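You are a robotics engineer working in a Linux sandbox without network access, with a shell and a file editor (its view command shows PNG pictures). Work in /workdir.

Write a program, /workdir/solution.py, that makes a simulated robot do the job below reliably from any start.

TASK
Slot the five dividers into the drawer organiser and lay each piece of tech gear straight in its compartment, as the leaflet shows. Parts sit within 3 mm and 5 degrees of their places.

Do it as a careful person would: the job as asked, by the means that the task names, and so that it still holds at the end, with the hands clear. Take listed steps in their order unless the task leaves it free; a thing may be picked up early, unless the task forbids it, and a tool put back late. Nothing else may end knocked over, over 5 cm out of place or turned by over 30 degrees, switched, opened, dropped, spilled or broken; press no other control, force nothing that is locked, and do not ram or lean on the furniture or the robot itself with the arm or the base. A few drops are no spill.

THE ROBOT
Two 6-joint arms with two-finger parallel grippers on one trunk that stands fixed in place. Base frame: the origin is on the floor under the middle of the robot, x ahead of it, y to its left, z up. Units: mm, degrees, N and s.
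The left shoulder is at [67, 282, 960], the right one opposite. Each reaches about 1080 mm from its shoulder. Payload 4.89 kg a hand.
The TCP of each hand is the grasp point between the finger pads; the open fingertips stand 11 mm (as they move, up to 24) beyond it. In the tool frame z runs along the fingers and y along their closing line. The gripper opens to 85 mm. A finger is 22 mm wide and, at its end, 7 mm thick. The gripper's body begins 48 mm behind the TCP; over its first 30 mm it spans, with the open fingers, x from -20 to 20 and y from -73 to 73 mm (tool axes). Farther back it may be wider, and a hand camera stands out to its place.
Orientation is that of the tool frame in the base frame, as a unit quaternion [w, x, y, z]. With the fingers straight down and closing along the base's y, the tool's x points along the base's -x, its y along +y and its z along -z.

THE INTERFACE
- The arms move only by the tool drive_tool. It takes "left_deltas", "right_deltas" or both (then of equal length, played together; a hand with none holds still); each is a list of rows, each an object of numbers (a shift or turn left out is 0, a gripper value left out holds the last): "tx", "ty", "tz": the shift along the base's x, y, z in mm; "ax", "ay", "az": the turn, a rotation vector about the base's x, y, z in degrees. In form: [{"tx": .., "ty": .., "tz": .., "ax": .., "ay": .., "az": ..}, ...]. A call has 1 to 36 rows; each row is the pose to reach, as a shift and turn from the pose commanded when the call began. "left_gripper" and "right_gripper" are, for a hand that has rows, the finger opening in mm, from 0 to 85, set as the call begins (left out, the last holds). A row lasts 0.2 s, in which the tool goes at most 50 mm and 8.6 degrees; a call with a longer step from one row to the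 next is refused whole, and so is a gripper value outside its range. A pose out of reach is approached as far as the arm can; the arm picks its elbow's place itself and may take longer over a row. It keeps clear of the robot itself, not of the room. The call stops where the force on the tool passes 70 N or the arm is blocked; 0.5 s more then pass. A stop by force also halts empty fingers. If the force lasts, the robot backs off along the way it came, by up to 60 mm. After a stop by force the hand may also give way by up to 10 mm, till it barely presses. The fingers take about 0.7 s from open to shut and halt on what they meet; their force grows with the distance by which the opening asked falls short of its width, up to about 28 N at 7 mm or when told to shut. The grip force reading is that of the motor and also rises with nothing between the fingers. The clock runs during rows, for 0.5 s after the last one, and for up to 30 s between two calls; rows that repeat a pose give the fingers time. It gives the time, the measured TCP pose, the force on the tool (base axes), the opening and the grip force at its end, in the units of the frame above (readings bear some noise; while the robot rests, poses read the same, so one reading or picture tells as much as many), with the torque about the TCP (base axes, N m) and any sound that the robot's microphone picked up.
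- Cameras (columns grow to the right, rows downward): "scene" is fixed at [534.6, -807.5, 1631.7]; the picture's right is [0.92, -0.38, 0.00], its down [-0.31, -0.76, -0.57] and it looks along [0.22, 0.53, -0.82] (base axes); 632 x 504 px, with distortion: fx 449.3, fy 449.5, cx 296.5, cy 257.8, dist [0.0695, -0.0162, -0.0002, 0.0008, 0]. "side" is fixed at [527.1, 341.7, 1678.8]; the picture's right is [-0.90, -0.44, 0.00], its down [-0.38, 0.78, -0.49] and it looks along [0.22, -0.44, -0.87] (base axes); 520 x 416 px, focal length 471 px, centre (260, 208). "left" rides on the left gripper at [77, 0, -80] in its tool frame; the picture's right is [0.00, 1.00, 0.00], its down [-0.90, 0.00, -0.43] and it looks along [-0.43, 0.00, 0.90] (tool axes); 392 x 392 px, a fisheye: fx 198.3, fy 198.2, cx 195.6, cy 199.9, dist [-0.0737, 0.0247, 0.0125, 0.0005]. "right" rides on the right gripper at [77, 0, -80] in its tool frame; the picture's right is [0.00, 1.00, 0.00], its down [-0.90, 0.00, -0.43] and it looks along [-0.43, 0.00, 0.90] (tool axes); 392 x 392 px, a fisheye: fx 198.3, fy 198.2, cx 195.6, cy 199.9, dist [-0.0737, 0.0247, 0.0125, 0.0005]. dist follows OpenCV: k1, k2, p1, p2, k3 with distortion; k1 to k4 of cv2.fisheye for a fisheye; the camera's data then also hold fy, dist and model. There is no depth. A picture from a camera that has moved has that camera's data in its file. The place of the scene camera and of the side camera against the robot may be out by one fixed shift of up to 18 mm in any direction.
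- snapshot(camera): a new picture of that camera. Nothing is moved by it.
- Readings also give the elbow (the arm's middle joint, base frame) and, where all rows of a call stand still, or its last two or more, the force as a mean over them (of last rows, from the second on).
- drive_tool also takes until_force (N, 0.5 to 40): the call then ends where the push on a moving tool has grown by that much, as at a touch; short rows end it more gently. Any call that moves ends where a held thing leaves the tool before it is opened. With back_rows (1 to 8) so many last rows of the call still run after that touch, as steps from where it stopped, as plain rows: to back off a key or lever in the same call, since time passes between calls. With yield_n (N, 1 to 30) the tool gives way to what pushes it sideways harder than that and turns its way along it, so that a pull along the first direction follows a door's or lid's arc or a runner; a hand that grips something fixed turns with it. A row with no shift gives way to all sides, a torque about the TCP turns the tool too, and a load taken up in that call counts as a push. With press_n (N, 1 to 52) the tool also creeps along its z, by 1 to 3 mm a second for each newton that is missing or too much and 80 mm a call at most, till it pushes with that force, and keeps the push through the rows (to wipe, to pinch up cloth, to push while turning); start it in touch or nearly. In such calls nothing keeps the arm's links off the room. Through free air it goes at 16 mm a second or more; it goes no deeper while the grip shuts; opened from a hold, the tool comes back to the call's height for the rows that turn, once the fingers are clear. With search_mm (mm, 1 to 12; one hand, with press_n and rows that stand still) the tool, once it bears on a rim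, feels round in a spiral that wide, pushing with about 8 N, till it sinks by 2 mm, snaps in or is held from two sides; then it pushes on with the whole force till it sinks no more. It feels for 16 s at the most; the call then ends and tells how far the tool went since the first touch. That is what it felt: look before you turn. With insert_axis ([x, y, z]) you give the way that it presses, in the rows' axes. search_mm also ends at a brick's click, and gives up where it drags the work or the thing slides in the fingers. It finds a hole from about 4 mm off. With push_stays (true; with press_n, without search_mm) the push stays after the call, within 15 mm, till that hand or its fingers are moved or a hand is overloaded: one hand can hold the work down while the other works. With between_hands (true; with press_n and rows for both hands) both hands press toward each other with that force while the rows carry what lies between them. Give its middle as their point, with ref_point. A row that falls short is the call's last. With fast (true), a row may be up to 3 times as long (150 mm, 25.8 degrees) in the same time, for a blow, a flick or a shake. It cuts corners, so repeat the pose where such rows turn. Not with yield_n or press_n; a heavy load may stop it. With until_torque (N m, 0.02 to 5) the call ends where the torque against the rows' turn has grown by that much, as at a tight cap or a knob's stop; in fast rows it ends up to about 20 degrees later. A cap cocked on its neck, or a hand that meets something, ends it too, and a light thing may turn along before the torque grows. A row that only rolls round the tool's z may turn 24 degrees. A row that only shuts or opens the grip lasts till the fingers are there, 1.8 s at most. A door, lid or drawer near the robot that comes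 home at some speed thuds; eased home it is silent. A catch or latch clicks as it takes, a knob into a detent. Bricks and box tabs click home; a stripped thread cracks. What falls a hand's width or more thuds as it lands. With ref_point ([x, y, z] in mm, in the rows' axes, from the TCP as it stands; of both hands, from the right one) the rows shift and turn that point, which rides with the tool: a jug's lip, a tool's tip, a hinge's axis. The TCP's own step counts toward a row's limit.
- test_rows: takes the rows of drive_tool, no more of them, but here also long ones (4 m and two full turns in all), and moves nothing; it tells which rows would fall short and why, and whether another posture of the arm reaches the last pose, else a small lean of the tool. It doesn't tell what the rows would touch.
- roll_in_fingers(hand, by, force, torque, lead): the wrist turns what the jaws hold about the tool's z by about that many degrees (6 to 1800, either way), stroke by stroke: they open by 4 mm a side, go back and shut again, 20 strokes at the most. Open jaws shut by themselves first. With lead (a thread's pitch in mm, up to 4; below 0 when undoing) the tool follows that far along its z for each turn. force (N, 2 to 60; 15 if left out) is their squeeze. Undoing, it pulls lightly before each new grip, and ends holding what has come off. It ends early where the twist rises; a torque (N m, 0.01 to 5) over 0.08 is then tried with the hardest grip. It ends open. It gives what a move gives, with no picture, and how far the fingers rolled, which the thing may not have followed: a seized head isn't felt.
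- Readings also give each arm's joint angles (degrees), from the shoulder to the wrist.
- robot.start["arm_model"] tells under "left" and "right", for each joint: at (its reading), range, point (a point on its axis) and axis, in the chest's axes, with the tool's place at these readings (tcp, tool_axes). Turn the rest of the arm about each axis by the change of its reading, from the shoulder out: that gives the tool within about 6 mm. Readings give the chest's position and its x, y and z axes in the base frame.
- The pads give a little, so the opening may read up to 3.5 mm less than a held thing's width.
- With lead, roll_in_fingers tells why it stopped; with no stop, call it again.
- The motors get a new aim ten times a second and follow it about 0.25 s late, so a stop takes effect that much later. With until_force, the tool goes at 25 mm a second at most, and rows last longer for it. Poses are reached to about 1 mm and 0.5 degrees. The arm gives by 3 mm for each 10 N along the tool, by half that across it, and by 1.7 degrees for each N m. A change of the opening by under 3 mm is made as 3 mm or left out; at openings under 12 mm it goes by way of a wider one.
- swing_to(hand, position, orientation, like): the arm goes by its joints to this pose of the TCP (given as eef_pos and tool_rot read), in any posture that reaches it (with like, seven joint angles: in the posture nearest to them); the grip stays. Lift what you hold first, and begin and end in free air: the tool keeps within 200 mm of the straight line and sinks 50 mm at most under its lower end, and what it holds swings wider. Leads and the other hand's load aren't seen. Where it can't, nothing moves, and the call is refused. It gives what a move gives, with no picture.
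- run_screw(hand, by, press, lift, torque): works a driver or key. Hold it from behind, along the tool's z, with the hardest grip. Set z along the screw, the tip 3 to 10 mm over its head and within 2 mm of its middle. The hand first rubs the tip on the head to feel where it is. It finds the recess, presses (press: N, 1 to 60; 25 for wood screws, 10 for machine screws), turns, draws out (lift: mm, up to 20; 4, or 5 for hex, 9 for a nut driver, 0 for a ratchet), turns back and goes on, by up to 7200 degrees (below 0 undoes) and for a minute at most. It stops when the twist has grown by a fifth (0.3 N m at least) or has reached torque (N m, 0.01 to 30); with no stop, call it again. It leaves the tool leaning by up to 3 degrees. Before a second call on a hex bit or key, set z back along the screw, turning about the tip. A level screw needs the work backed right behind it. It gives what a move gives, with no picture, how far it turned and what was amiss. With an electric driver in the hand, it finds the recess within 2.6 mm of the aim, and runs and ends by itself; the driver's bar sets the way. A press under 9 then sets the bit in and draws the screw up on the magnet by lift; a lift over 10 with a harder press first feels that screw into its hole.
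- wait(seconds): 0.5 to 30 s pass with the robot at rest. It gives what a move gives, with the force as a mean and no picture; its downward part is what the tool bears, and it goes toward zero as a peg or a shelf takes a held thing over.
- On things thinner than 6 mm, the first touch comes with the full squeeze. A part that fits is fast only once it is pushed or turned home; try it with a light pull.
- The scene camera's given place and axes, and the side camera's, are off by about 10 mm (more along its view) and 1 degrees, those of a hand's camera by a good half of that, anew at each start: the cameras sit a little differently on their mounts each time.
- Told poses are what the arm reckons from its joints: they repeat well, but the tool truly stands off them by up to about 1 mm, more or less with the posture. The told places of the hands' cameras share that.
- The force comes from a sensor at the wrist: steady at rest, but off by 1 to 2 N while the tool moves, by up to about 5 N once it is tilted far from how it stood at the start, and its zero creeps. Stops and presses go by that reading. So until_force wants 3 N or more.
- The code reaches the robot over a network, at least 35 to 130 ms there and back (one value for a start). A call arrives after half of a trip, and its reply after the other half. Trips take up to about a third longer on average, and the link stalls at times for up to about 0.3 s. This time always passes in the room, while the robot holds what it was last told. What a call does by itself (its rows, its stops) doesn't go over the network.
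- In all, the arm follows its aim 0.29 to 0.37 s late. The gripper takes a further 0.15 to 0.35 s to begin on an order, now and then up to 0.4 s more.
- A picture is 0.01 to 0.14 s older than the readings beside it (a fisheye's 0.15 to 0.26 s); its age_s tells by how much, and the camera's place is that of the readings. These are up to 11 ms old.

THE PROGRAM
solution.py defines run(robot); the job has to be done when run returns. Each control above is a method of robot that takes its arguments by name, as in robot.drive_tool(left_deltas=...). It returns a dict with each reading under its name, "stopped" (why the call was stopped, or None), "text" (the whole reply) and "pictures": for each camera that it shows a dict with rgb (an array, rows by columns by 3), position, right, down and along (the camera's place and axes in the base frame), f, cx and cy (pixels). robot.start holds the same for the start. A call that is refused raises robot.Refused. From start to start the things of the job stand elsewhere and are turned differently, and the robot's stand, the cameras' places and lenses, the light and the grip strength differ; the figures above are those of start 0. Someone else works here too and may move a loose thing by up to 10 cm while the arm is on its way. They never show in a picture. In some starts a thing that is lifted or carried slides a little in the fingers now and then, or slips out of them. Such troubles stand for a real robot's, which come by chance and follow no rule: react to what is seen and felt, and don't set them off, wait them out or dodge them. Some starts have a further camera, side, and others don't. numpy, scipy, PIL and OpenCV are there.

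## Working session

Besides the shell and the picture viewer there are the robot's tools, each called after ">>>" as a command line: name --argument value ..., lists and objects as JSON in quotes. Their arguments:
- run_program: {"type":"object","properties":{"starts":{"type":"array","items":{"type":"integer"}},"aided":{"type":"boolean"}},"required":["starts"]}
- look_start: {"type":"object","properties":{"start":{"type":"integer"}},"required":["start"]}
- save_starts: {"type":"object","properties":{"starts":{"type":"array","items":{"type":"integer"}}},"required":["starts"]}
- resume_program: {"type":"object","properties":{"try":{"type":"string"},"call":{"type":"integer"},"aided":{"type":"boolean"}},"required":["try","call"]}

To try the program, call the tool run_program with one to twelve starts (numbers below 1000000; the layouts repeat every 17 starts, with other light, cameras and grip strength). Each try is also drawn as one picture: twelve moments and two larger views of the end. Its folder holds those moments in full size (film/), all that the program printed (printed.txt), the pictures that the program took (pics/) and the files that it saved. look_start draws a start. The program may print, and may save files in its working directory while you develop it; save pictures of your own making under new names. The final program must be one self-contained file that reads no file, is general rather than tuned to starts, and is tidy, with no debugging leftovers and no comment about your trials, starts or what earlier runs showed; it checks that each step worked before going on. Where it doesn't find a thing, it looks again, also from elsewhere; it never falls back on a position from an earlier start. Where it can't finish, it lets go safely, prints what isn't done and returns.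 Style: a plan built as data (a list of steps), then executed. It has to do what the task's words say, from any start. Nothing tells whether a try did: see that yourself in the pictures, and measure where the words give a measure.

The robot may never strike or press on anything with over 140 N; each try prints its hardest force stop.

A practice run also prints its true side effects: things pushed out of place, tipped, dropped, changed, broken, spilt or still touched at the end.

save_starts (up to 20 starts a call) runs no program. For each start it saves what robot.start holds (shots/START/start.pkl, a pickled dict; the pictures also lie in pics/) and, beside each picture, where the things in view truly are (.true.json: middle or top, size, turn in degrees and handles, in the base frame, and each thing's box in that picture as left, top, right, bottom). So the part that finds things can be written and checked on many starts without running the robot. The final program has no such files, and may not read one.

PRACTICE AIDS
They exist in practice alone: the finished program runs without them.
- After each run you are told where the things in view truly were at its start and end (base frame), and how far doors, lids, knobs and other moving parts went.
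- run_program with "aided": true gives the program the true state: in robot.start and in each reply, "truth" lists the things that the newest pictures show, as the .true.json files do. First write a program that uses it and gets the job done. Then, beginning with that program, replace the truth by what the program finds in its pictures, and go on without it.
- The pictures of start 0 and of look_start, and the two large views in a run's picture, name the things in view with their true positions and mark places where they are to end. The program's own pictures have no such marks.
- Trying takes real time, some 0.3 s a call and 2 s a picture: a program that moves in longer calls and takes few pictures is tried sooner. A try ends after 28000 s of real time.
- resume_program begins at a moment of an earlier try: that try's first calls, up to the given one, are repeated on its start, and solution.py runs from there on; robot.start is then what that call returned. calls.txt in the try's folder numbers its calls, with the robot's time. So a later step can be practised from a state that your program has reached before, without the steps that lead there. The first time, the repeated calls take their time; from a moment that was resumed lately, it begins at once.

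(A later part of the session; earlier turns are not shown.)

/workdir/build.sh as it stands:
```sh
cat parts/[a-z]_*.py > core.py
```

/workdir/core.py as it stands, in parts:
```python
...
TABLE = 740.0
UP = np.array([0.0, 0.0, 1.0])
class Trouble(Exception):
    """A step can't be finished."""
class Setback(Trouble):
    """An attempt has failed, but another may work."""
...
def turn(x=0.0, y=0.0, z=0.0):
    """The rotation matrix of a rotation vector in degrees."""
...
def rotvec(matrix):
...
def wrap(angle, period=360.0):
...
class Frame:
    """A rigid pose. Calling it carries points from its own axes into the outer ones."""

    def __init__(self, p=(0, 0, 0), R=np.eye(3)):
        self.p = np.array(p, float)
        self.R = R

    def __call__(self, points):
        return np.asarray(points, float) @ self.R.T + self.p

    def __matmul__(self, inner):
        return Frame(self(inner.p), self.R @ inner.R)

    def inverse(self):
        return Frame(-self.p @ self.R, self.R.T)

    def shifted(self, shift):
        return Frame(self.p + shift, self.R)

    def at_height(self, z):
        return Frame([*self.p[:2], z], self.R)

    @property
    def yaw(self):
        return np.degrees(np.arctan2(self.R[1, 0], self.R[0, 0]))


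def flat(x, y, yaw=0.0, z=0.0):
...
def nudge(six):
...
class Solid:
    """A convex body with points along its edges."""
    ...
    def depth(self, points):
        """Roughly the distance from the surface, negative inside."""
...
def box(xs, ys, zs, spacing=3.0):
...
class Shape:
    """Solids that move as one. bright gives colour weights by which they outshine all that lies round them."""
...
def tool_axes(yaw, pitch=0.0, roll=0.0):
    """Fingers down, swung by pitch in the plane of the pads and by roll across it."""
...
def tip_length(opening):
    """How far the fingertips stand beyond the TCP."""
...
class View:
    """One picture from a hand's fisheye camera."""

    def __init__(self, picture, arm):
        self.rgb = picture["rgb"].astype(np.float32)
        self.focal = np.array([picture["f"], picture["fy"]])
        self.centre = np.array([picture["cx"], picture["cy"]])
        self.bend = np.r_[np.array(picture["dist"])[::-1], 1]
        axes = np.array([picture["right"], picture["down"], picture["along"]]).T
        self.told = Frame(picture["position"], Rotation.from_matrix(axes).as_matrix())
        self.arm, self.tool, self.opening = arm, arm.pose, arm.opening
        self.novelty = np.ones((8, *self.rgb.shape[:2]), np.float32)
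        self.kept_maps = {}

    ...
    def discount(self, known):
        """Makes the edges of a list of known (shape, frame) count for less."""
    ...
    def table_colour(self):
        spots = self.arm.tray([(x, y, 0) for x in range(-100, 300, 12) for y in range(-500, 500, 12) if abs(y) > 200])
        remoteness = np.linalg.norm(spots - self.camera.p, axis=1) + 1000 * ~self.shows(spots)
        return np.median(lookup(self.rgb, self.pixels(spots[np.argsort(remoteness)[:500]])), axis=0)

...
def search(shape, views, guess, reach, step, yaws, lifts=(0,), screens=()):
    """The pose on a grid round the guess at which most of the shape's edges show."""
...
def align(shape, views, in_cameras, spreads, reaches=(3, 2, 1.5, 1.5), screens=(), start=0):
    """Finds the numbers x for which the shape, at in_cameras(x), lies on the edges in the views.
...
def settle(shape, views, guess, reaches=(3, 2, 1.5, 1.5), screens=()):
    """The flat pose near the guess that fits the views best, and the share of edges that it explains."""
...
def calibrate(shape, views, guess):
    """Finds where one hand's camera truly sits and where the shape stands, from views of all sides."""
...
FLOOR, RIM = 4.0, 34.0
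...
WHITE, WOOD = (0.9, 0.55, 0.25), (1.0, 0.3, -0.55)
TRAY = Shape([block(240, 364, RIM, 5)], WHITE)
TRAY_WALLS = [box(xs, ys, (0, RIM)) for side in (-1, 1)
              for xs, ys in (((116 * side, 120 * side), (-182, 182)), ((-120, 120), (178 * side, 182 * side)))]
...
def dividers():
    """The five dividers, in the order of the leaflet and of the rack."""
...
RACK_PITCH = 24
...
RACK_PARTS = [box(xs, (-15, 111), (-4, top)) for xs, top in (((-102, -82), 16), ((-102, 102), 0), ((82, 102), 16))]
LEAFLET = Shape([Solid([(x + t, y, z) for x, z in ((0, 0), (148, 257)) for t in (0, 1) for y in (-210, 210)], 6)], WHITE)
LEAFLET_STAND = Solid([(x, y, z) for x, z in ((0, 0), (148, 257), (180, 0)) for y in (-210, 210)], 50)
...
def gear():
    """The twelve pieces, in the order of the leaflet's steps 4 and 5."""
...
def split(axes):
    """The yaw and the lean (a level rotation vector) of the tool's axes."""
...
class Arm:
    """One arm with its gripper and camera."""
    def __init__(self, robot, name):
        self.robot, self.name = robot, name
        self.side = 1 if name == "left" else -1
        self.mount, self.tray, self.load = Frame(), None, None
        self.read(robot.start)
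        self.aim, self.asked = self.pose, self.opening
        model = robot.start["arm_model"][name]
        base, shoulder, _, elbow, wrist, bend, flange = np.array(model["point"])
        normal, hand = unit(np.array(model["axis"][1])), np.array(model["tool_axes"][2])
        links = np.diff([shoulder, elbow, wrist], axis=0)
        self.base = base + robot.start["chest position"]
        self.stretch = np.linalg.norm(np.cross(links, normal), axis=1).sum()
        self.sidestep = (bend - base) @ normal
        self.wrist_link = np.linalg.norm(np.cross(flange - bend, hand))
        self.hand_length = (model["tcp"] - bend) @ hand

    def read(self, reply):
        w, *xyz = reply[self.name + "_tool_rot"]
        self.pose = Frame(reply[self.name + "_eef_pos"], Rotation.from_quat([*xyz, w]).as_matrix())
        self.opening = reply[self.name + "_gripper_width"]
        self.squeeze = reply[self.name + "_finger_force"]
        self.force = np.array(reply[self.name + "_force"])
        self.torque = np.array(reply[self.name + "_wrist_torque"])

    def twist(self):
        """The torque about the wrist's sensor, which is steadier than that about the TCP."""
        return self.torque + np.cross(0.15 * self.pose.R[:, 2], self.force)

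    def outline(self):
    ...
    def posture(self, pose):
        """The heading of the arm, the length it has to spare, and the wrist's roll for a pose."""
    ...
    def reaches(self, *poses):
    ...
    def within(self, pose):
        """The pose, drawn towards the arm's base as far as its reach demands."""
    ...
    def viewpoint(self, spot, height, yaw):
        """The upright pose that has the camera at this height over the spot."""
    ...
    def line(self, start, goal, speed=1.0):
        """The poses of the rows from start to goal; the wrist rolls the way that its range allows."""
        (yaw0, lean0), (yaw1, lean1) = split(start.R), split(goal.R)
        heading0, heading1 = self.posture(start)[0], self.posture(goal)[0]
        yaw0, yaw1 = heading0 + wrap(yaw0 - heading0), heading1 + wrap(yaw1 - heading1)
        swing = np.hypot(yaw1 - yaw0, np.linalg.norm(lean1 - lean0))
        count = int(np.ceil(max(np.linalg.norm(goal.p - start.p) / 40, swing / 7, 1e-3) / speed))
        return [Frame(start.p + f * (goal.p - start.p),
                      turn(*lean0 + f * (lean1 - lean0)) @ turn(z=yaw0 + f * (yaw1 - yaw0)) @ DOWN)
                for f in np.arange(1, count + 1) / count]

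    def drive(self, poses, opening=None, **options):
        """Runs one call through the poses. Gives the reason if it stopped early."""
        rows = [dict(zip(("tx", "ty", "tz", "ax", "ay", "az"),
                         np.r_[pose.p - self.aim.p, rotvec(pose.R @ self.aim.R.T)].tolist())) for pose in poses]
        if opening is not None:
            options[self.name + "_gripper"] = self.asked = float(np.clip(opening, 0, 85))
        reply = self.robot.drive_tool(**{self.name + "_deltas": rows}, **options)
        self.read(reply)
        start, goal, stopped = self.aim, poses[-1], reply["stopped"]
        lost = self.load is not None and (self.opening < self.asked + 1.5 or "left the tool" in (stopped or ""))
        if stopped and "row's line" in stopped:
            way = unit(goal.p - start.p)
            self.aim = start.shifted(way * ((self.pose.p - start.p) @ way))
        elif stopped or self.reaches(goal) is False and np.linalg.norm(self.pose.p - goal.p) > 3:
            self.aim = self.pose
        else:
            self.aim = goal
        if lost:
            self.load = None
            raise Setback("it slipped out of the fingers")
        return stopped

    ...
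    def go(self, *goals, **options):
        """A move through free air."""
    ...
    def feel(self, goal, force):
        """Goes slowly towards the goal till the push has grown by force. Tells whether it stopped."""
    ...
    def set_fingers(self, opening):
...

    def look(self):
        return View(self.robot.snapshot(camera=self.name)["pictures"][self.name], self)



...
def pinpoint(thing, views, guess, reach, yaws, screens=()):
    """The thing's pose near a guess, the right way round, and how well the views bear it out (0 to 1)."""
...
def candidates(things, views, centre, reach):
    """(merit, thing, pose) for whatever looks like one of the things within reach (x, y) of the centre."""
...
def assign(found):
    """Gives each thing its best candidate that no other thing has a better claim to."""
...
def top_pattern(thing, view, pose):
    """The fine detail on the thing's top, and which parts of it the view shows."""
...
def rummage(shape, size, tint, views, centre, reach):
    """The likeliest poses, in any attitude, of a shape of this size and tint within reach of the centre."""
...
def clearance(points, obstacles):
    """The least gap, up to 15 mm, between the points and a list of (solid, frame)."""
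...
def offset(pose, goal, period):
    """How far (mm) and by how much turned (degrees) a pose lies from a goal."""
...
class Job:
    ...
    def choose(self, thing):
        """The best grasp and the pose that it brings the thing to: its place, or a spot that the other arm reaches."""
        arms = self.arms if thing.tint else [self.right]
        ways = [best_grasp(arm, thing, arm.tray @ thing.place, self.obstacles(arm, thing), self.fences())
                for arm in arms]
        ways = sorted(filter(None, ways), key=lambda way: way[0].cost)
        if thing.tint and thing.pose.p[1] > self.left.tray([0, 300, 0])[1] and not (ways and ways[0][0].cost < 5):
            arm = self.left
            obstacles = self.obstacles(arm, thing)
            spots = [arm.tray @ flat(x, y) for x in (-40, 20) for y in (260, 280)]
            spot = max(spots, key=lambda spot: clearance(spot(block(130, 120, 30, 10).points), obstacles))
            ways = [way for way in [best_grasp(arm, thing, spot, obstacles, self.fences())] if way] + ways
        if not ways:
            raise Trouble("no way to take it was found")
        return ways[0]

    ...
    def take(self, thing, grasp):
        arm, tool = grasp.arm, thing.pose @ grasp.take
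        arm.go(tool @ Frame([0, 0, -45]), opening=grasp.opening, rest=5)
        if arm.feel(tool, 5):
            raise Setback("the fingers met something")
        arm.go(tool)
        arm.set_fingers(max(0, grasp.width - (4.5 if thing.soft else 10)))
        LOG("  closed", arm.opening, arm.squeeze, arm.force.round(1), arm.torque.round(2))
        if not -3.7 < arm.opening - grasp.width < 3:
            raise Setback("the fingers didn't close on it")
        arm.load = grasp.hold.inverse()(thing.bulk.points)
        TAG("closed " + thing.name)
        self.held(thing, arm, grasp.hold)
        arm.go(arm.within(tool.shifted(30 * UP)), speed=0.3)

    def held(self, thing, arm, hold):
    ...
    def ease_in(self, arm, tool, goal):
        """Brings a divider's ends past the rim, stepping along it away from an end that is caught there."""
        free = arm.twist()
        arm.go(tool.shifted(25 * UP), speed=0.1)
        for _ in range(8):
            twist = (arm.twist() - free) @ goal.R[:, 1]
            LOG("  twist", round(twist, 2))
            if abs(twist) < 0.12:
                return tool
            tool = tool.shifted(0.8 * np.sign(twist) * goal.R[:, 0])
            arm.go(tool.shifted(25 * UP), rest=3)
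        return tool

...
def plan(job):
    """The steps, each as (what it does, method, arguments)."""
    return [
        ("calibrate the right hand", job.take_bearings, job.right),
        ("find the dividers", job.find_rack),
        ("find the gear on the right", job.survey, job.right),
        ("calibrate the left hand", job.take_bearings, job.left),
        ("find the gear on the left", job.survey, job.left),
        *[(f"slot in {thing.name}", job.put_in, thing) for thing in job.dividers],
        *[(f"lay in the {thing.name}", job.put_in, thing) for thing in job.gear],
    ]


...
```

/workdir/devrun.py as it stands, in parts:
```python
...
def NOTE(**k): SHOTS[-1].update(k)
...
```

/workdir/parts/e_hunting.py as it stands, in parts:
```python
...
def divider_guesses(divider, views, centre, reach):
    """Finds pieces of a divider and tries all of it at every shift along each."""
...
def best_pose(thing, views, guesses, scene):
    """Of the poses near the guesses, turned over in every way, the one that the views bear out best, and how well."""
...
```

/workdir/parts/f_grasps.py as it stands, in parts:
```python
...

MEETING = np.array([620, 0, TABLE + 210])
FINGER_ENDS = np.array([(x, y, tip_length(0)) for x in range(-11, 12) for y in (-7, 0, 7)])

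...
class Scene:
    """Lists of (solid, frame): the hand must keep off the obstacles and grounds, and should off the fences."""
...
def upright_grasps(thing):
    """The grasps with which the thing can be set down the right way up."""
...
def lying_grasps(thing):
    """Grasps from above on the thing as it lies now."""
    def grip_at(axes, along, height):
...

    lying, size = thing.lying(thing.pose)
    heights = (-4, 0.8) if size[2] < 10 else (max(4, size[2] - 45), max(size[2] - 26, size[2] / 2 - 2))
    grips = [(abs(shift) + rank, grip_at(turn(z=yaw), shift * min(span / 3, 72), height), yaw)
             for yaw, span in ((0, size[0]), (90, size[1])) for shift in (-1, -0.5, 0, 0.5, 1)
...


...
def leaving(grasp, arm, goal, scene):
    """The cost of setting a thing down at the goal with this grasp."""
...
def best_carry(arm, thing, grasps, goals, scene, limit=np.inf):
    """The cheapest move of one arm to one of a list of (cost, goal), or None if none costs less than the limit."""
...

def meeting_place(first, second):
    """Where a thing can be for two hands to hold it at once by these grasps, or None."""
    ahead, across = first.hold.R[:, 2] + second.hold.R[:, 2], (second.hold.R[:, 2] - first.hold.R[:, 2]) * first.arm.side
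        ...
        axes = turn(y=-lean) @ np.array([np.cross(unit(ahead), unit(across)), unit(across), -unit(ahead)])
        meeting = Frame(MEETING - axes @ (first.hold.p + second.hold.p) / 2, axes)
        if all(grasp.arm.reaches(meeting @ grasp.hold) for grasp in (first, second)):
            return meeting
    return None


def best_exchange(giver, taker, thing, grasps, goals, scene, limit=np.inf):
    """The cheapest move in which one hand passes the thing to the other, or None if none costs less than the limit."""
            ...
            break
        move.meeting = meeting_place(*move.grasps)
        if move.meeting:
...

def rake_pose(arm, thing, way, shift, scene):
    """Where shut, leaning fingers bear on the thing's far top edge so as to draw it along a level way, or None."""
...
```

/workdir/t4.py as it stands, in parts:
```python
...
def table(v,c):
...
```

```bash
cd /workdir
python - <<'E'
import re
p='parts/d_arm.py'; s=open(p).read()
s=s.replace("self.mount, self.tray, self.load = Frame(), None, None","self.mount, self.bias, self.load = Frame(), Frame(), None")
s=s.replace('''        self.pose = Frame(reply[self.name + "_eef_pos"], Rotation.from_quat([*xyz, w]).as_matrix())
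''','''        self.pose = self.bias @ Frame(reply[self.name + "_eef_pos"], Rotation.from_quat([*xyz, w]).as_matrix())
''')
s=s.replace('''        self.squeeze = reply[self.name + "_finger_force"]
        self.force = np.array(reply[self.name + "_force"])
        self.torque = np.array(reply[self.name + "_wrist_torque"])

    def twist(self):
        """The torque about the wrist's sensor, which is steadier than that about the TCP."""
        return self.torque + np.cross(0.15 * self.pose.R[:, 2], self.force)
''','''        self.reply = reply

    def correct(self, bias):
        """From now on, takes every pose that the arm tells as moved by the bias."""
        self.bias, self.pose, self.aim, self.base = bias, bias @ self.pose, bias @ self.aim, bias(self.base)

    def twist(self):
        """The torque on the resting tool, less the noise that it shares with the force."""
        twists = []
        for _ in range(2):
            self.drive([self.aim] * 5)
            torque, force, mean = (np.array(self.reply[f"{self.name}_{key}"]) for key in ("wrist_torque", "force", "mean force"))
            twists.append(torque + np.cross(0.15 * self.pose.R[:, 2], force - mean))
        return np.mean(twists, axis=0)
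''')
s=s.replace('''        rows = [dict(zip(("tx", "ty", "tz", "ax", "ay", "az"),
                         np.r_[pose.p - self.aim.p, rotvec(pose.R @ self.aim.R.T)].tolist())) for pose in poses]
''','''        steps = [np.array([pose.p - self.aim.p, rotvec(pose.R @ self.aim.R.T)]) @ self.bias.R for pose in poses]
        rows = [dict(zip(("tx", "ty", "tz", "ax", "ay", "az"), step.ravel().tolist())) for step in steps]
''')
s=s.replace("swing / 7,","swing / 6.5,")
s=s.replace("elif stopped or self.reaches(goal) is False and","elif stopped or not self.reaches(goal) and")
s=s.replace('''    def look(self):
        return View(self.robot.snapshot(camera=self.name)["pictures"][self.name], self)
''','''    def withdraw(self, opening, distance=50):
        """Lets go and backs off along the fingers."""
        self.load = None
        self.set_fingers(opening)
        self.move(self.within(self.aim @ Frame([0, 0, -distance])), speed=0.3)

    def look(self, tray):
        return View(self.robot.snapshot(camera=self.name)["pictures"][self.name], self, tray)
''')
open(p,'w').write(s.rstrip('\n')+'\n')
p='parts/b_vision.py'; s=open(p).read()
s=s.replace("def __init__(self, picture, arm):","def __init__(self, picture, arm, tray):")
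s=s.replace('self.told = Frame(picture["position"]','self.told = arm.bias @ Frame(picture["position"]')
s=s.replace("self.arm, self.tool, self.opening = arm, arm.pose, arm.opening","self.mount, self.tool, self.opening, self.tray = arm.mount, arm.pose, arm.opening, tray\n        self.camera = self.told @ arm.mount")
s=s.replace('''    @property
    def camera(self):
        return self.told @ self.arm.mount

''','')
s=s.replace("self.mount, self.tool, self.opening, self.tray = arm.mount, arm.pose, arm.opening, tray\n        self.camera = self.told @ arm.mount","self.camera, self.tool, self.opening, self.tray = self.told @ arm.mount, arm.pose, arm.opening, tray")
s=s.replace("self.arm.tray(","self.tray(")
open(p,'w').write(s)
p='parts/f_grasps.py'; s=open(p).read()
s=s.replace("MEETING = np.array([620, 0, TABLE + 210])\n","")
s=s.replace("def meeting_place(first, second):\n    \"\"\"Where a thing can be for two hands to hold it at once by these grasps, or None.\"\"\"",
"def meeting_place(thing, first, second, spot):\n    \"\"\"A pose over the spot in which two hands can hold the thing at once by these grasps, or None.\"\"\"")
s=s.replace("        meeting = Frame(MEETING - axes @ (first.hold.p + second.hold.p) / 2, axes)\n",
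"        meeting = Frame(spot - axes @ (first.hold.p + second.hold.p) / 2, axes)\n        meeting = meeting.shifted((spot[2] + 120 - meeting(thing.skin)[:, 2].min()) * UP)\n")
s=s.replace("def best_exchange(giver, taker, thing, grasps, goals, scene, limit=np.inf):","def best_exchange(giver, taker, thing, grasps, goals, scene, spot, limit=np.inf):")
s=s.replace("move.meeting = meeting_place(*move.grasps)","move.meeting = meeting_place(thing, *move.grasps, spot)")
s=s.replace("heights = (-4, 0.8) if size[2] < 10 else (max(4, size[2] - 45), max(size[2] - 26, size[2] / 2 - 2))",
"heights = (-4, 0.8) if size[2] < 10 else (max(4, size[2] - 45), max(size[2] - 26, size[2] / 2 - 2), size[2] - 5.5)")
s=s.replace("(abs(shift) + rank, grip_at","(abs(shift) + rank ** 3, grip_at")
open(p,'w').write(s)
E
cat > parts/g_job.py <<'E'

# ---------------------------------------------------------------- what is where

CRUISE = 56         # the hand and its load travel at least this high over the table

# Views are (x, y, height, roll): where the camera is, and how the wrist is rolled.
TRAY_VIEWS = [(0, 0, 320, -75), (-60, 0, 330, 0), (0, 0, 320, 75)]
CALIBRATION_VIEWS = [(20, 0, 250, -150), TRAY_VIEWS[0], (0, -110, 230, 0), (-20, 110, 230, 0), *TRAY_VIEWS[1:], (20, 0, 250, 150)]
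RACK_VIEWS = [(160, -40, 230, 135), (110, 60, 230, -15), (130, -120, 200, 0)]
SURVEY_VIEWS = [(0, 330, 290, 90), (160, 330, 290, 90), (60, 330, 290, 0)]
HUNT_VIEWS = [(-20, 90, 225, -90), (0, 0, 260, 0), (-90, 0, 225, 0), (-20, -90, 225, 90), (50, 0, 225, 140)]


class Table:
    """What is known of the things on the table, and the steps that find it out."""

    def __init__(self, robot):
        self.right, self.left = self.arms = Arm(robot, "right"), Arm(robot, "left")
        self.dividers, self.gear = dividers(), gear()
        self.tray = self.rack = self.leaflet = self.busy = None
        self.sightings = []

    def placed(self, but=None):
        return [thing for thing in self.dividers + self.gear if thing.pose and thing is not but]

    def in_tray(self, thing):
        return TRAY.solids[0].depth(self.tray.inverse()(thing.pose(thing.middle)) * [1, 1, 0]) < 0.1

    def in_rack(self, divider):
        return divider.pose and divider.upright and abs(divider.pose.p[2] - self.rack.p[2]) < 1 and not self.in_tray(divider)

    def scene(self, but):
        """All that is in the way of a hand that moves one thing. Nothing is known of the table beyond the gear."""
        fixed = ((TRAY_WALLS, self.tray), (RACK_PARTS, self.rack), ([LEAFLET_STAND], self.leaflet))
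        edge = min([thing.pose.p[1] for thing in self.placed()] + [self.tray.p[1] - 400])
        return Scene([(solid, frame) for solids, frame in fixed for solid in solids]
                     + [(thing.bulk, thing.pose) for thing in self.placed(but)],
                     [(solid, self.tray) for solid in GROUNDS],
                     [(box((0, 2000), (-300, -60), (0, 130), 1000), flat(0, edge, 0, TABLE))])

    # ---- getting about

    def use(self, arm):
        """Parks the other arm, so that this one has the table to itself."""
        if self.busy is not arm:
            self.park(self.left if arm is self.right else self.right)
            self.busy = arm

    def park(self, arm):
        self.travel(arm, Frame([500, arm.side * 500, TABLE + 250], tool_axes(0)), 120)

    def travel(self, arm, goal, height=CRUISE, **options):
        """Rises, crosses the table, round the leaflet if need be, and comes down to the goal."""
        def raised(pose):
            return arm.within(pose.shifted(max(0, top - pose(outline)[:, 2].min()) * UP))

        top = max([TABLE + height] + [thing.pose(thing.skin)[:, 2].max() + 10 for thing in self.placed()])
        outline = arm.outline()
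        route = [raised(arm.aim), raised(goal)]
        leaflet = [(LEAFLET_STAND, self.leaflet)] if self.leaflet else []
        if any(clearance(pose(outline), leaflet) < 12 for pose in arm.line(*route)[:-1]):
            lane = self.leaflet.p[0] - 200
            route[1:1] = [pose.shifted([min(0, lane - pose.p[0]), 0, 0]) for pose in route]
        crossing = [raised(pose) for start, end in zip(route, route[1:]) for pose in arm.line(start, end, 1.0 if arm.load is None else 0.7)]
        arm.go(route[0], route[0], *crossing, route[-1], goal, **options)

    def views(self, arm, origin, places):
        """Pictures from a list of views that are given in a frame on the table."""
        self.use(arm)
        views = []
        for x, y, height, roll in places:
            spot = origin([x, y, 0])
            yaw = arm.posture(arm.viewpoint(spot, height, 0))[0] + roll
            self.travel(arm, arm.viewpoint(spot, height, yaw), 110, opening=85 if arm.load is None else None)
            views.append(arm.look(self.tray))
        return views

    # ---- finding things

    def find_tray(self, arm):
        """Roughly where the organiser stands."""
        x, y, z = self.tray.p if self.tray else (730, -160, TABLE)
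        for place in ((-50, 0, 320, 0), (-50, -100, 320, 0), (-50, 100, 320, 0), (-110, 0, 320, 0)):
            view, = self.views(arm, Frame([x, y, z]), [place])
            guess = search(TRAY, [view], flat(x + place[0] + 50, y + place[1], 0, z), (104, 168), 8,
                           range(-24, 25, 3), range(-27, 28, 9))
            camera = view.camera.inverse()
            if align(TRAY, [view], lambda x: [camera @ guess @ nudge(x)], (9, 9, 9, 2, 2, 2), (6, 4, 3, 2))[1] > 0.65:
                return guess.at_height(z)
        raise Trouble("the organiser wasn't found")

    def feel_floor(self, arm, tray):
        """The organiser's frame, at the height at which the shut fingers feel its floor."""
        over = Frame(tray([-50, 110 * arm.side, 90]), tool_axes(0))
        arm.go(arm.within(over.shifted(70 * UP)), over, over.shifted(-40 * UP), opening=0)
        for _ in range(3):
            felt = arm.feel(over.shifted(-78 * UP), 4)
            level = arm.pose.p[2] - tip_length(0) - FLOOR
            if felt and abs(level - TABLE) < 4:
                arm.go(over)
                return tray.at_height(level)
        raise Trouble("the organiser's floor wasn't felt")

    def take_bearings(self, arm):
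        """Calibrates the hand's camera on the organiser's rim, and makes both arms agree on where that stands."""
        for _ in range(3):
            TAG("calibrate")
            guess = self.feel_floor(arm, self.find_tray(arm))
            views = self.views(arm, guess @ flat(0, 30 * arm.side), CALIBRATION_VIEWS)
            arm.mount, tray, share = calibrate(TRAY, views, guess)
            LOG(arm.name, arm.mount.p.round(2), rotvec(arm.mount.R).round(2), tray.p.round(2), round(tray.yaw, 2), share)
            if self.tray and offset(tray, self.tray)[0] > 5:
                self.follow_tray(self.right)
            self.tray = self.tray or tray
            if share > 0.8 and offset(tray, self.tray)[0] <= 5:
                return arm.correct(self.tray @ tray.inverse())
            arm.mount, self.tray = Frame(), self.tray if self.rack else None
        raise Trouble(f"the {arm.name} camera couldn't be calibrated")

    def follow_tray(self, arm):
        """Finds the organiser anew, and gives the motion that it and all in it have made."""
        TAG("tray")
        guess = self.find_tray(arm)
        views = self.views(arm, guess, TRAY_VIEWS)
        tray, share = settle(TRAY, views, search(TRAY, views, guess, 30, 3, range(-4, 5)), (4, 3, 2, 1.5, 1.5))
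        LOG("  TRAY", (self.tray.inverse() @ tray).p.round(1), round((self.tray.inverse() @ tray).yaw, 2), round(share, 2))
        if share < 0.6:
            raise Setback("the organiser wasn't seen clearly")
        motion = tray @ self.tray.inverse()
        for thing in filter(self.in_tray, self.placed()):
            thing.pose = motion @ thing.pose
        self.tray = tray
        return motion

    def tray_in(self, views, tolerance):
        """Where the views show the organiser, or None if that isn't where it was."""
        tray, share = settle(TRAY, views, self.tray, (4, 3, 2, 1.5))
        LOG("  tray", (self.tray.inverse() @ tray).p.round(1), round((self.tray.inverse() @ tray).yaw, 2), round(share, 2))
        shift, angle = offset(tray, self.tray)
        return tray if share > 0.6 and shift < tolerance and angle < tolerance / 3 else None

    def find_rack(self):
        """Finds the dividers that wait in the rack, and the leaflet behind it."""
        TAG("rack")
        slots = {divider: RACK_PITCH * k for k, divider in enumerate(self.dividers) if not self.rack or self.in_rack(divider)}
        tops = Shape([Solid(strip.corners + [0, y, 0], 2.5) for divider, y in slots.items() for strip in divider.crest.solids], WOOD)
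        views = []
        for aside in (0, -80, 80):
            views += self.views(self.right, self.tray @ flat(0, aside), RACK_VIEWS)
            guess = search(tops, views, self.tray @ flat(160, aside, -90, FLOOR), (130, 32 + abs(aside)), 4, range(-20, 21, 2))
            rack, share = settle(tops, views, guess, (4, 3, 2, 1.5))
            LOG("rack", rack.p.round(1), round(rack.yaw, 2), share)
            if share > 0.7:
                break
        else:
            raise Trouble("the rack wasn't found")
        self.rack = rack
        for divider, y in slots.items():
            divider.pose = rack @ flat(0, y)
        screens = [(divider.bulk, divider.pose) for divider in slots]
        guess = search(LEAFLET, views, flat(990, rack.p[1], 0, self.tray.p[2]), (40, 150), 5, (-3, 0, 3), screens=screens)
        self.leaflet, share = settle(LEAFLET, views, guess, (6, 4, 3, 2), screens)
        LOG("leaflet", self.leaflet.p.round(1), round(self.leaflet.yaw, 2), share)

    def survey(self, arm):
        """Finds the gear on the arm's side of the organiser."""
        TAG("survey")
        views = self.views(arm, self.tray, [(x, y * arm.side, z, roll * arm.side) for x, y, z, roll in SURVEY_VIEWS])
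        self.sightings += candidates(self.gear, views, self.tray([110, arm.side * 370, 0]), (270, 210))
        poses = assign(self.sightings)
        for thing in self.gear:
            thing.pose = poses.get(thing)
        LOG("survey", [thing.name for thing in poses])

    def sight(self, thing, arm):
        """Looks straight down on a thing that stands on the table or in the rack."""
        TAG("top " + thing.name)
        before, height = thing.pose, 220 if thing.crest else 170
        far = np.linalg.norm(before.p[:2] - arm.base[:2]) > 830
        view, = self.views(arm, Frame(before.p), [(0, 0, height, 150 * far)])
        if thing.crest:
            pose, belief = settle(thing.crest, [view], before, (4, 3, 2, 1.5))
        else:
            pose, belief = pinpoint(thing, [view], before, 12, range(-9, 10, 3))
        LOG("  sight", (before.inverse() @ pose).p.round(1), round((before.inverse() @ pose).yaw, 1), round(belief, 2), "truth", ERR(thing, pose))
        NOTE(pose=(pose.p, pose.R))
        if belief < 0.5:
            raise Setback("it isn't where it was")
        thing.pose = pose
        if thing.face is None and not thing.crest:
            detail, shown = top_pattern(thing, view, pose)
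            thing.face = detail * shown

    def inspect(self, thing, arm):
        """Measures how a thing lies in the organiser, against the rim in the same pictures."""
        aside = 45 * bool(thing.crest)
        for _ in range(2):
            TAG("check " + thing.name)
            views = self.views(arm, thing.pose, [(0, side * aside, 175, side * 80) for side in (-1, 1)])
            tray = self.tray_in(views, 3)
            if tray:
                break
            self.follow_tray(arm)
        guess = (tray or self.tray) @ self.tray.inverse() @ thing.pose
        screens = [(other.bulk, other.pose) for other in self.placed(thing)] + [(wall, self.tray) for wall in TRAY_WALLS]
        if thing.crest:
            pose, belief = settle(thing.crest, views, guess, (3, 2, 1.5))
        else:
            pose, belief = pinpoint(thing, views, guess, 9, (-6, 0, 6), screens)
        NOTE(pose=(guess.p, guess.R))
        pose = thing.pose @ guess.inverse() @ pose
        LOG("  check", (self.tray @ thing.place).inverse()(pose.p).round(1), round(wrap(pose.yaw - (self.tray @ thing.place).yaw, thing.period), 1), round(belief, 2), "truth", ERR(thing, pose), "|", MISS(thing, self))
        if belief < 0.45:
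            raise Setback("it doesn't lie as it was put")
        thing.pose = pose

    def hunt(self, thing, last):
        """Finds a thing in whatever attitude it lies, looking first where it was last."""
        thing.pose = None
        spots = [self.tray([x, y, 0]) for x in (-30, 170) for y in range(-450, 451, 180)]
        spots = sorted(spots, key=lambda spot: np.linalg.norm(spot - last))
        for spot in [np.r_[last[:2], self.tray.p[2]], *spots]:
            arm = min(self.arms, key=lambda arm: np.linalg.norm(arm.base - spot))
            TAG("lost " + thing.name)
            views = self.views(arm, Frame(np.minimum(spot, [self.leaflet.p[0] - 90, np.inf, np.inf])), HUNT_VIEWS)
            if np.linalg.norm(spot - self.tray.p) < 300 and not self.tray_in(views, 3):
                self.follow_tray(arm)
            NOTE(at=(spot, np.eye(3)), world=[(t.name, t.pose.p, t.pose.R) for t in self.placed()], rack=(self.rack.p, self.rack.R), leaflet=(self.leaflet.p, self.leaflet.R))
            for view in views:
                view.discount([(Shape(TRAY_WALLS), self.tray), (Shape(RACK_PARTS), self.rack)]
                              + [(other.shape, other.pose) for other in self.placed()])
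            guesses = divider_guesses(thing, views, spot, 108) if thing.crest else \
                rummage(thing.shape, thing.size, thing.tint, views, spot, 108)
            pose, merit = best_pose(thing, views, guesses, self.scene(thing))
            LOG("  hunt", spot.round(), "->", pose(thing.middle).round(1), pose.R[2].round(2), round(pose.yaw), "merit", round(merit, 2), "truth", WHERE(thing, pose))
            if merit > 0.7:
                thing.pose = pose
                return
        raise Trouble("it wasn't found")
E
cat > parts/h_job.py <<'E'


# ---------------------------------------------------------------- the job

ATTEMPTS = 12


class Job(Table):
    """The steps that move things."""

    # ---- choosing the next move

    def free_spots(self, scene):
        """The roomiest spot on the table on each side of the organiser."""
        def merit(spot):
            return min(np.linalg.norm(edges - spot.p[:2], axis=1).min(), 110) - np.linalg.norm(spot.p - self.tray.p) / 20

        edges = np.vstack([frame(solid.points)[:, :2] for solid, frame in scene.obstacles])
        return [max((flat(x, self.tray.p[1] + side * y, 0, self.tray.p[2]) for x in range(680, 861, 15) for y in range(240, 391, 15)), key=merit)
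                for side in (-1, 1)]

    def rests(self, thing, scene, turns):
        """The poses on the free spots, turned in these ways, in which the thing lies firmly and has room."""
        poses = [spot @ Frame(np.abs(axes[2]) @ thing.size / 2 * UP - axes @ thing.middle, axes)
                 for spot in self.free_spots(scene) for axes in turns if np.abs(axes[2]) @ thing.size < 45]
        return [pose for pose in poses if clearance(pose(thing.skin), scene.obstacles) > 8]

    def anywhere(self, thing, scene):
        """(cost, pose) for every way to lay the thing down on the table; a divider lies flat there."""
        turns = [axes for axes in CUBE_TURNS if not thing.crest or axes[2, 1]]
        return sorted(((2 - 2 * pose.R[2, 2], pose) for pose in self.rests(thing, scene, turns)), key=lambda goal: goal[0])

    def choose(self, thing):
        """The best move towards the thing's place: straight there, by way of the table or the other hand, or None."""
        def cheapest(moves):
            return min(filter(None, moves), key=lambda move: move.cost, default=None)

        def carry(thing, grasps, goals):
            return cheapest(best_carry(arm, thing, grasps, goals, scene) for arm in self.arms)

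        scene, upright = self.scene(thing), upright_grasps(thing)
        home = [(0, self.tray @ thing.place @ flat(0, 0, yaw)) for yaw in range(0, 360, thing.period)]
        move, goals = carry(thing, upright, home), home
        if not thing.crest and (not move or move.cost > 4):
            rests = self.rests(thing, scene, [turn(z=yaw) for yaw in range(0, thing.period, 90)])
            onwards = [(carry(replace(thing, pose=pose), upright, home), pose) for pose in rests]
            goals = sorted(((onward.cost + 2.5, pose) for onward, pose in onwards if onward), key=lambda goal: goal[0])
            move = cheapest([move, carry(thing, upright, goals)])
        if move and (thing.upright or move.cost < 12):
            return move
        lying, spot = lying_grasps(thing), self.tray([0, 290, 0])
        exchanges = [best_exchange(giver, taker, thing, lying, goals, scene, spot) for giver, taker in (self.arms, self.arms[::-1])]
        return cheapest(exchanges) or move or carry(thing, lying, self.anywhere(thing, scene))

    # ---- handling one thing

    def grip(self, thing, grasp, tool):
        """Goes in along the fingers and closes them on the thing."""
        arm = grasp.arm
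        met = arm.feel(tool, 5) and arm.feel(tool, 5) and np.linalg.norm(arm.pose.p - tool.p) > 2
        if not met:
            arm.go(tool)
            arm.set_fingers(max(0, grasp.width - (4.5 if thing.soft else 10)))
        LOG("  closed", met, arm.opening, round(grasp.width, 1), arm.reply[arm.name + "_finger_force"], "truth", ERR(thing, tool @ grasp.take.inverse()))
        if met or not max(2, grasp.width - 4) < arm.opening < grasp.width + 3.5:
            arm.withdraw(grasp.opening)
            raise Setback("the fingers met something" if met else "the fingers didn't close on it")
        arm.load = grasp.hold.inverse()(thing.bulk.points)

    def pick(self, thing, grasp, wary):
        """Lifts the thing; if wary, only after a last look has shown it still in its place."""
        arm, tool = grasp.arm, thing.pose @ grasp.take
        self.use(arm)
        self.travel(arm, arm.within(tool @ Frame([0, 0, 45 / tool.R[2, 2]])), opening=grasp.opening, rest=4)
        if wary:
            TAG("hover " + thing.name)
            pose, share = settle(thing.crest or thing.shape, [arm.look(self.tray)], thing.pose, (5, 4, 3, 2))
            LOG("  hover", (thing.pose.inverse() @ pose).p.round(1), round(offset(pose, thing.pose)[1], 1), round(share, 2))
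            NOTE(pose=(thing.pose.p, thing.pose.R))
            if share < 0.45 or offset(pose, thing.pose)[0] > 5:
                raise Setback("it has been moved")
        arm.go(tool @ Frame([0, 0, -40]), rest=0)
        self.grip(thing, grasp, tool)
        thing.pose, self.held = None, grasp
        arm.go(arm.within(tool.shifted(30 * UP)), speed=0.3, rest=0)

    def hand_over(self, thing, move):
        first, second = move.grasps
        giver, taker, tool = first.arm, second.arm, move.meeting @ second.hold
        self.travel(giver, move.meeting @ first.hold, 100)
        self.travel(taker, tool @ Frame([0, 0, -160]), 120, opening=second.opening)
        taker.go(tool @ Frame([0, 0, -45]))
        self.grip(thing, second, tool)
        self.held = second
        giver.withdraw(first.width + 20, 130)
        self.use(taker)

    def ease_in(self, arm, tool, goal):
        """Brings a divider's ends past the rim, stepping along it away from an end that is caught there."""
        free = arm.twist()
        arm.go(tool.shifted(25 * UP), speed=0.1, rest=0)
        for _ in range(10):
            twist = (arm.twist() - free) @ goal.R[:, 1]
            LOG("  twist", round(twist, 3))
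            if abs(twist) < 0.06:
                break
            tool = tool.shifted(0.8 * np.sign(twist) * goal.R[:, 0])
            arm.go(tool.shifted(25 * UP), rest=0)
        return tool

    def set_down(self, thing, goal):
        """Lowers the thing in the hand onto the goal till it bears, and lets go."""
        arm, hold = self.held.arm, self.held.hold
        inside = self.in_tray(replace(thing, pose=goal))
        self.travel(arm, (goal @ hold).shifted(50 * UP))
        if inside:
            TAG("over " + thing.name)
            if not self.tray_in([arm.look(self.tray)], 2.5):
                goal = self.follow_tray(arm) @ goal
                if leaving(self.held, arm, goal, self.scene(thing)) == np.inf:
                    raise Setback("the organiser has been moved out of reach")
                self.travel(arm, (goal @ hold).shifted(50 * UP))
        tool = goal @ hold
        arm.go(tool.shifted(36 * UP), rest=0)
        if thing.crest and inside:
            tool = self.ease_in(arm, tool, goal)
        slack = 2.5 if thing.crest else 9
        for _ in range(2):
            arm.feel(tool.shifted(-5 * UP), 6 if thing.crest else 4)
            height = arm.pose.p[2] - tool.p[2]
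            LOG("  down", (arm.pose.p - tool.p).round(1), arm.opening)
            if height < 2.5:
                break
        if height > slack and inside and not thing.crest:
            raise Setback("it doesn't go down into its compartment")
        arm.withdraw(max(self.held.width, arm.opening) + 3.5)
        if height > slack:
            raise Setback("it doesn't go all the way down")
        thing.pose = goal

    def set_aside(self, thing):
        """Lays the thing in the hand down on the table."""
        grasp, scene = self.held, self.scene(thing)
        _, goal = min(self.anywhere(thing, scene), key=lambda goal: goal[0] + leaving(grasp, grasp.arm, goal[1], scene))
        self.set_down(thing, goal)

    def rake(self, thing):
        """Draws a thing that the fingers can't get round to the middle of the room that it has."""
        def run(way):
            return next((d for d in range(1, 60) if clearance(skin + d * way, scene.obstacles) < min(gap, 0) - 0.3), 60)

        scene, skin = self.scene(thing), thing.pose(thing.skin)
        gap, axes = clearance(skin, scene.obstacles), turn(z=(thing.pose @ thing.lying(thing.pose)[0]).yaw)
        shifts = [way * (run(way) - run(-way)) / 2 for way in (axes[:, 1], axes[:, 0])]
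        for shift, arm in itertools.product(shifts, self.arms):
            tool = np.linalg.norm(shift) > 1.2 and rake_pose(arm, thing, shift, 0, scene)
            if tool:
                LOG("  rake", arm.name, shift.round(1), tool.p.round(1))
                self.use(arm)
                self.travel(arm, tool.shifted(10 * UP), opening=0, rest=4)
                arm.feel(tool.shifted(-4 * UP), 3)
                arm.go(arm.aim.shifted(-1.2 * UP), rest=0)
                arm.go(arm.aim.shifted(shift), speed=0.05)
                arm.withdraw(0)
                raise Setback("it had to be drawn clear")
        raise Trouble("no way to take it was found")

    def miss(self, thing):
        """How far the thing lies from its place, as a share of what the task allows."""
        shift, angle = offset(thing.pose, self.tray @ thing.place, thing.period)
        return max(shift / 3, angle / 5) if thing.upright and abs(thing.pose.p[2] - self.tray.p[2] - FLOOR) < 1 else np.inf

    def advance(self, thing, wary):
        """Makes one move that brings the thing nearer to its place."""
        move = self.choose(thing)
        standing = move and thing.upright and not self.in_tray(thing)
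        if standing:
            self.sight(thing, move.grasps[0].arm)
            move = self.choose(thing)
        if not move:
            self.rake(thing)
        LOG(thing.name, [(g.arm.name, round(g.opening, 1), np.round(np.hstack(split((pose @ g.take).R))).tolist(), g.take.p.round(1).tolist()) for g, pose in zip(move.grasps, (thing.pose, move.goal))], "cost", round(move.cost, 1), "to", self.tray.inverse()(move.goal.p).round(), move.goal.R[2].round(1))
        self.pick(thing, move.grasps[0], wary and standing)
        if move.meeting:
            self.hand_over(thing, move)
        self.set_down(thing, move.goal)
        if self.in_tray(thing):
            self.inspect(thing, self.busy)

    def recover(self, thing):
        """Frees the hands after a setback and finds the thing again."""
        if self.busy.load is not None:
            try:
                return self.set_aside(thing)
            except Setback:
                self.busy.withdraw(self.busy.opening + 4)
        if thing.crest and self.in_rack(thing):
            return self.find_rack()
        last = thing.pose(thing.middle) if thing.pose else self.busy.pose.p
        self.travel(self.busy, self.busy.aim, 110)
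        return self.hunt(thing, last)

    def put_in(self, thing):
        """Moves the thing till it is seen to lie in its place."""
        wary, corrections = True, 0
        if not thing.pose:
            self.hunt(thing, self.tray.p)
        for _ in range(ATTEMPTS):
            miss = self.miss(thing)
            if miss < min(0.65 + 0.1 * corrections, 0.95) + bool(thing.crest) / 2:
                return
            corrections += miss < 3
            try:
                self.advance(thing, wary)
            except Setback as setback:
                print(f"{thing.name}: {setback}")
                LOG("  SETBACK", setback)
                wary = "moved" not in str(setback)
                self.recover(thing)
        raise Trouble("it still isn't in its place")

    def review(self, thing):
        """Looks again whether the thing lies in its place, and puts that right if not."""
        if thing.pose and self.in_tray(thing):
            try:
                self.inspect(thing, self.right)
                if self.miss(thing) < 0.9:
                    return
            except Setback:
                self.recover(thing)
        self.put_in(thing)

    def finish(self):
        """Lets go of whatever is still held, and takes both hands away."""
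        for arm in self.arms:
            if arm.load is not None:
                arm.feel(arm.aim.at_height(TABLE), 4)
                arm.withdraw(arm.opening + 4)
            self.park(arm)


def plan(job):
    """The steps, each as (what it does, whether the later ones need it, method, arguments)."""
    return [
        ("calibrate the right hand", True, job.take_bearings, job.right),
        ("find the dividers", True, job.find_rack),
        ("find the gear on the right", True, job.survey, job.right),
        ("calibrate the left hand", True, job.take_bearings, job.left),
        ("find the gear on the left", True, job.survey, job.left),
        *[(f"slot in {thing.name}", True, job.put_in, thing) for thing in job.dividers],
        *[(f"lay in the {thing.name}", False, job.put_in, thing) for thing in job.gear],
        *[(f"check the {thing.name}", False, job.review, thing) for thing in job.gear],
    ]


def run(robot):
    job = Job(robot)
    steps = plan(job)
    for number, (what, needed, step, *arguments) in enumerate(steps):
        try:
            step(*arguments)
        except (Trouble, robot.Refused) as trouble:
            print(f"Not done: {what} ({trouble})")
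            LOG("  GAVE UP", what, trouble)
            job.finish()
            if needed:
                print("Not done either:", ", ".join(later[0] for later in steps[number + 1:]))
                return
    job.finish()
E
sh build.sh && python -c "import core" && wc -l core.py
```

```text
1641 core.py
```

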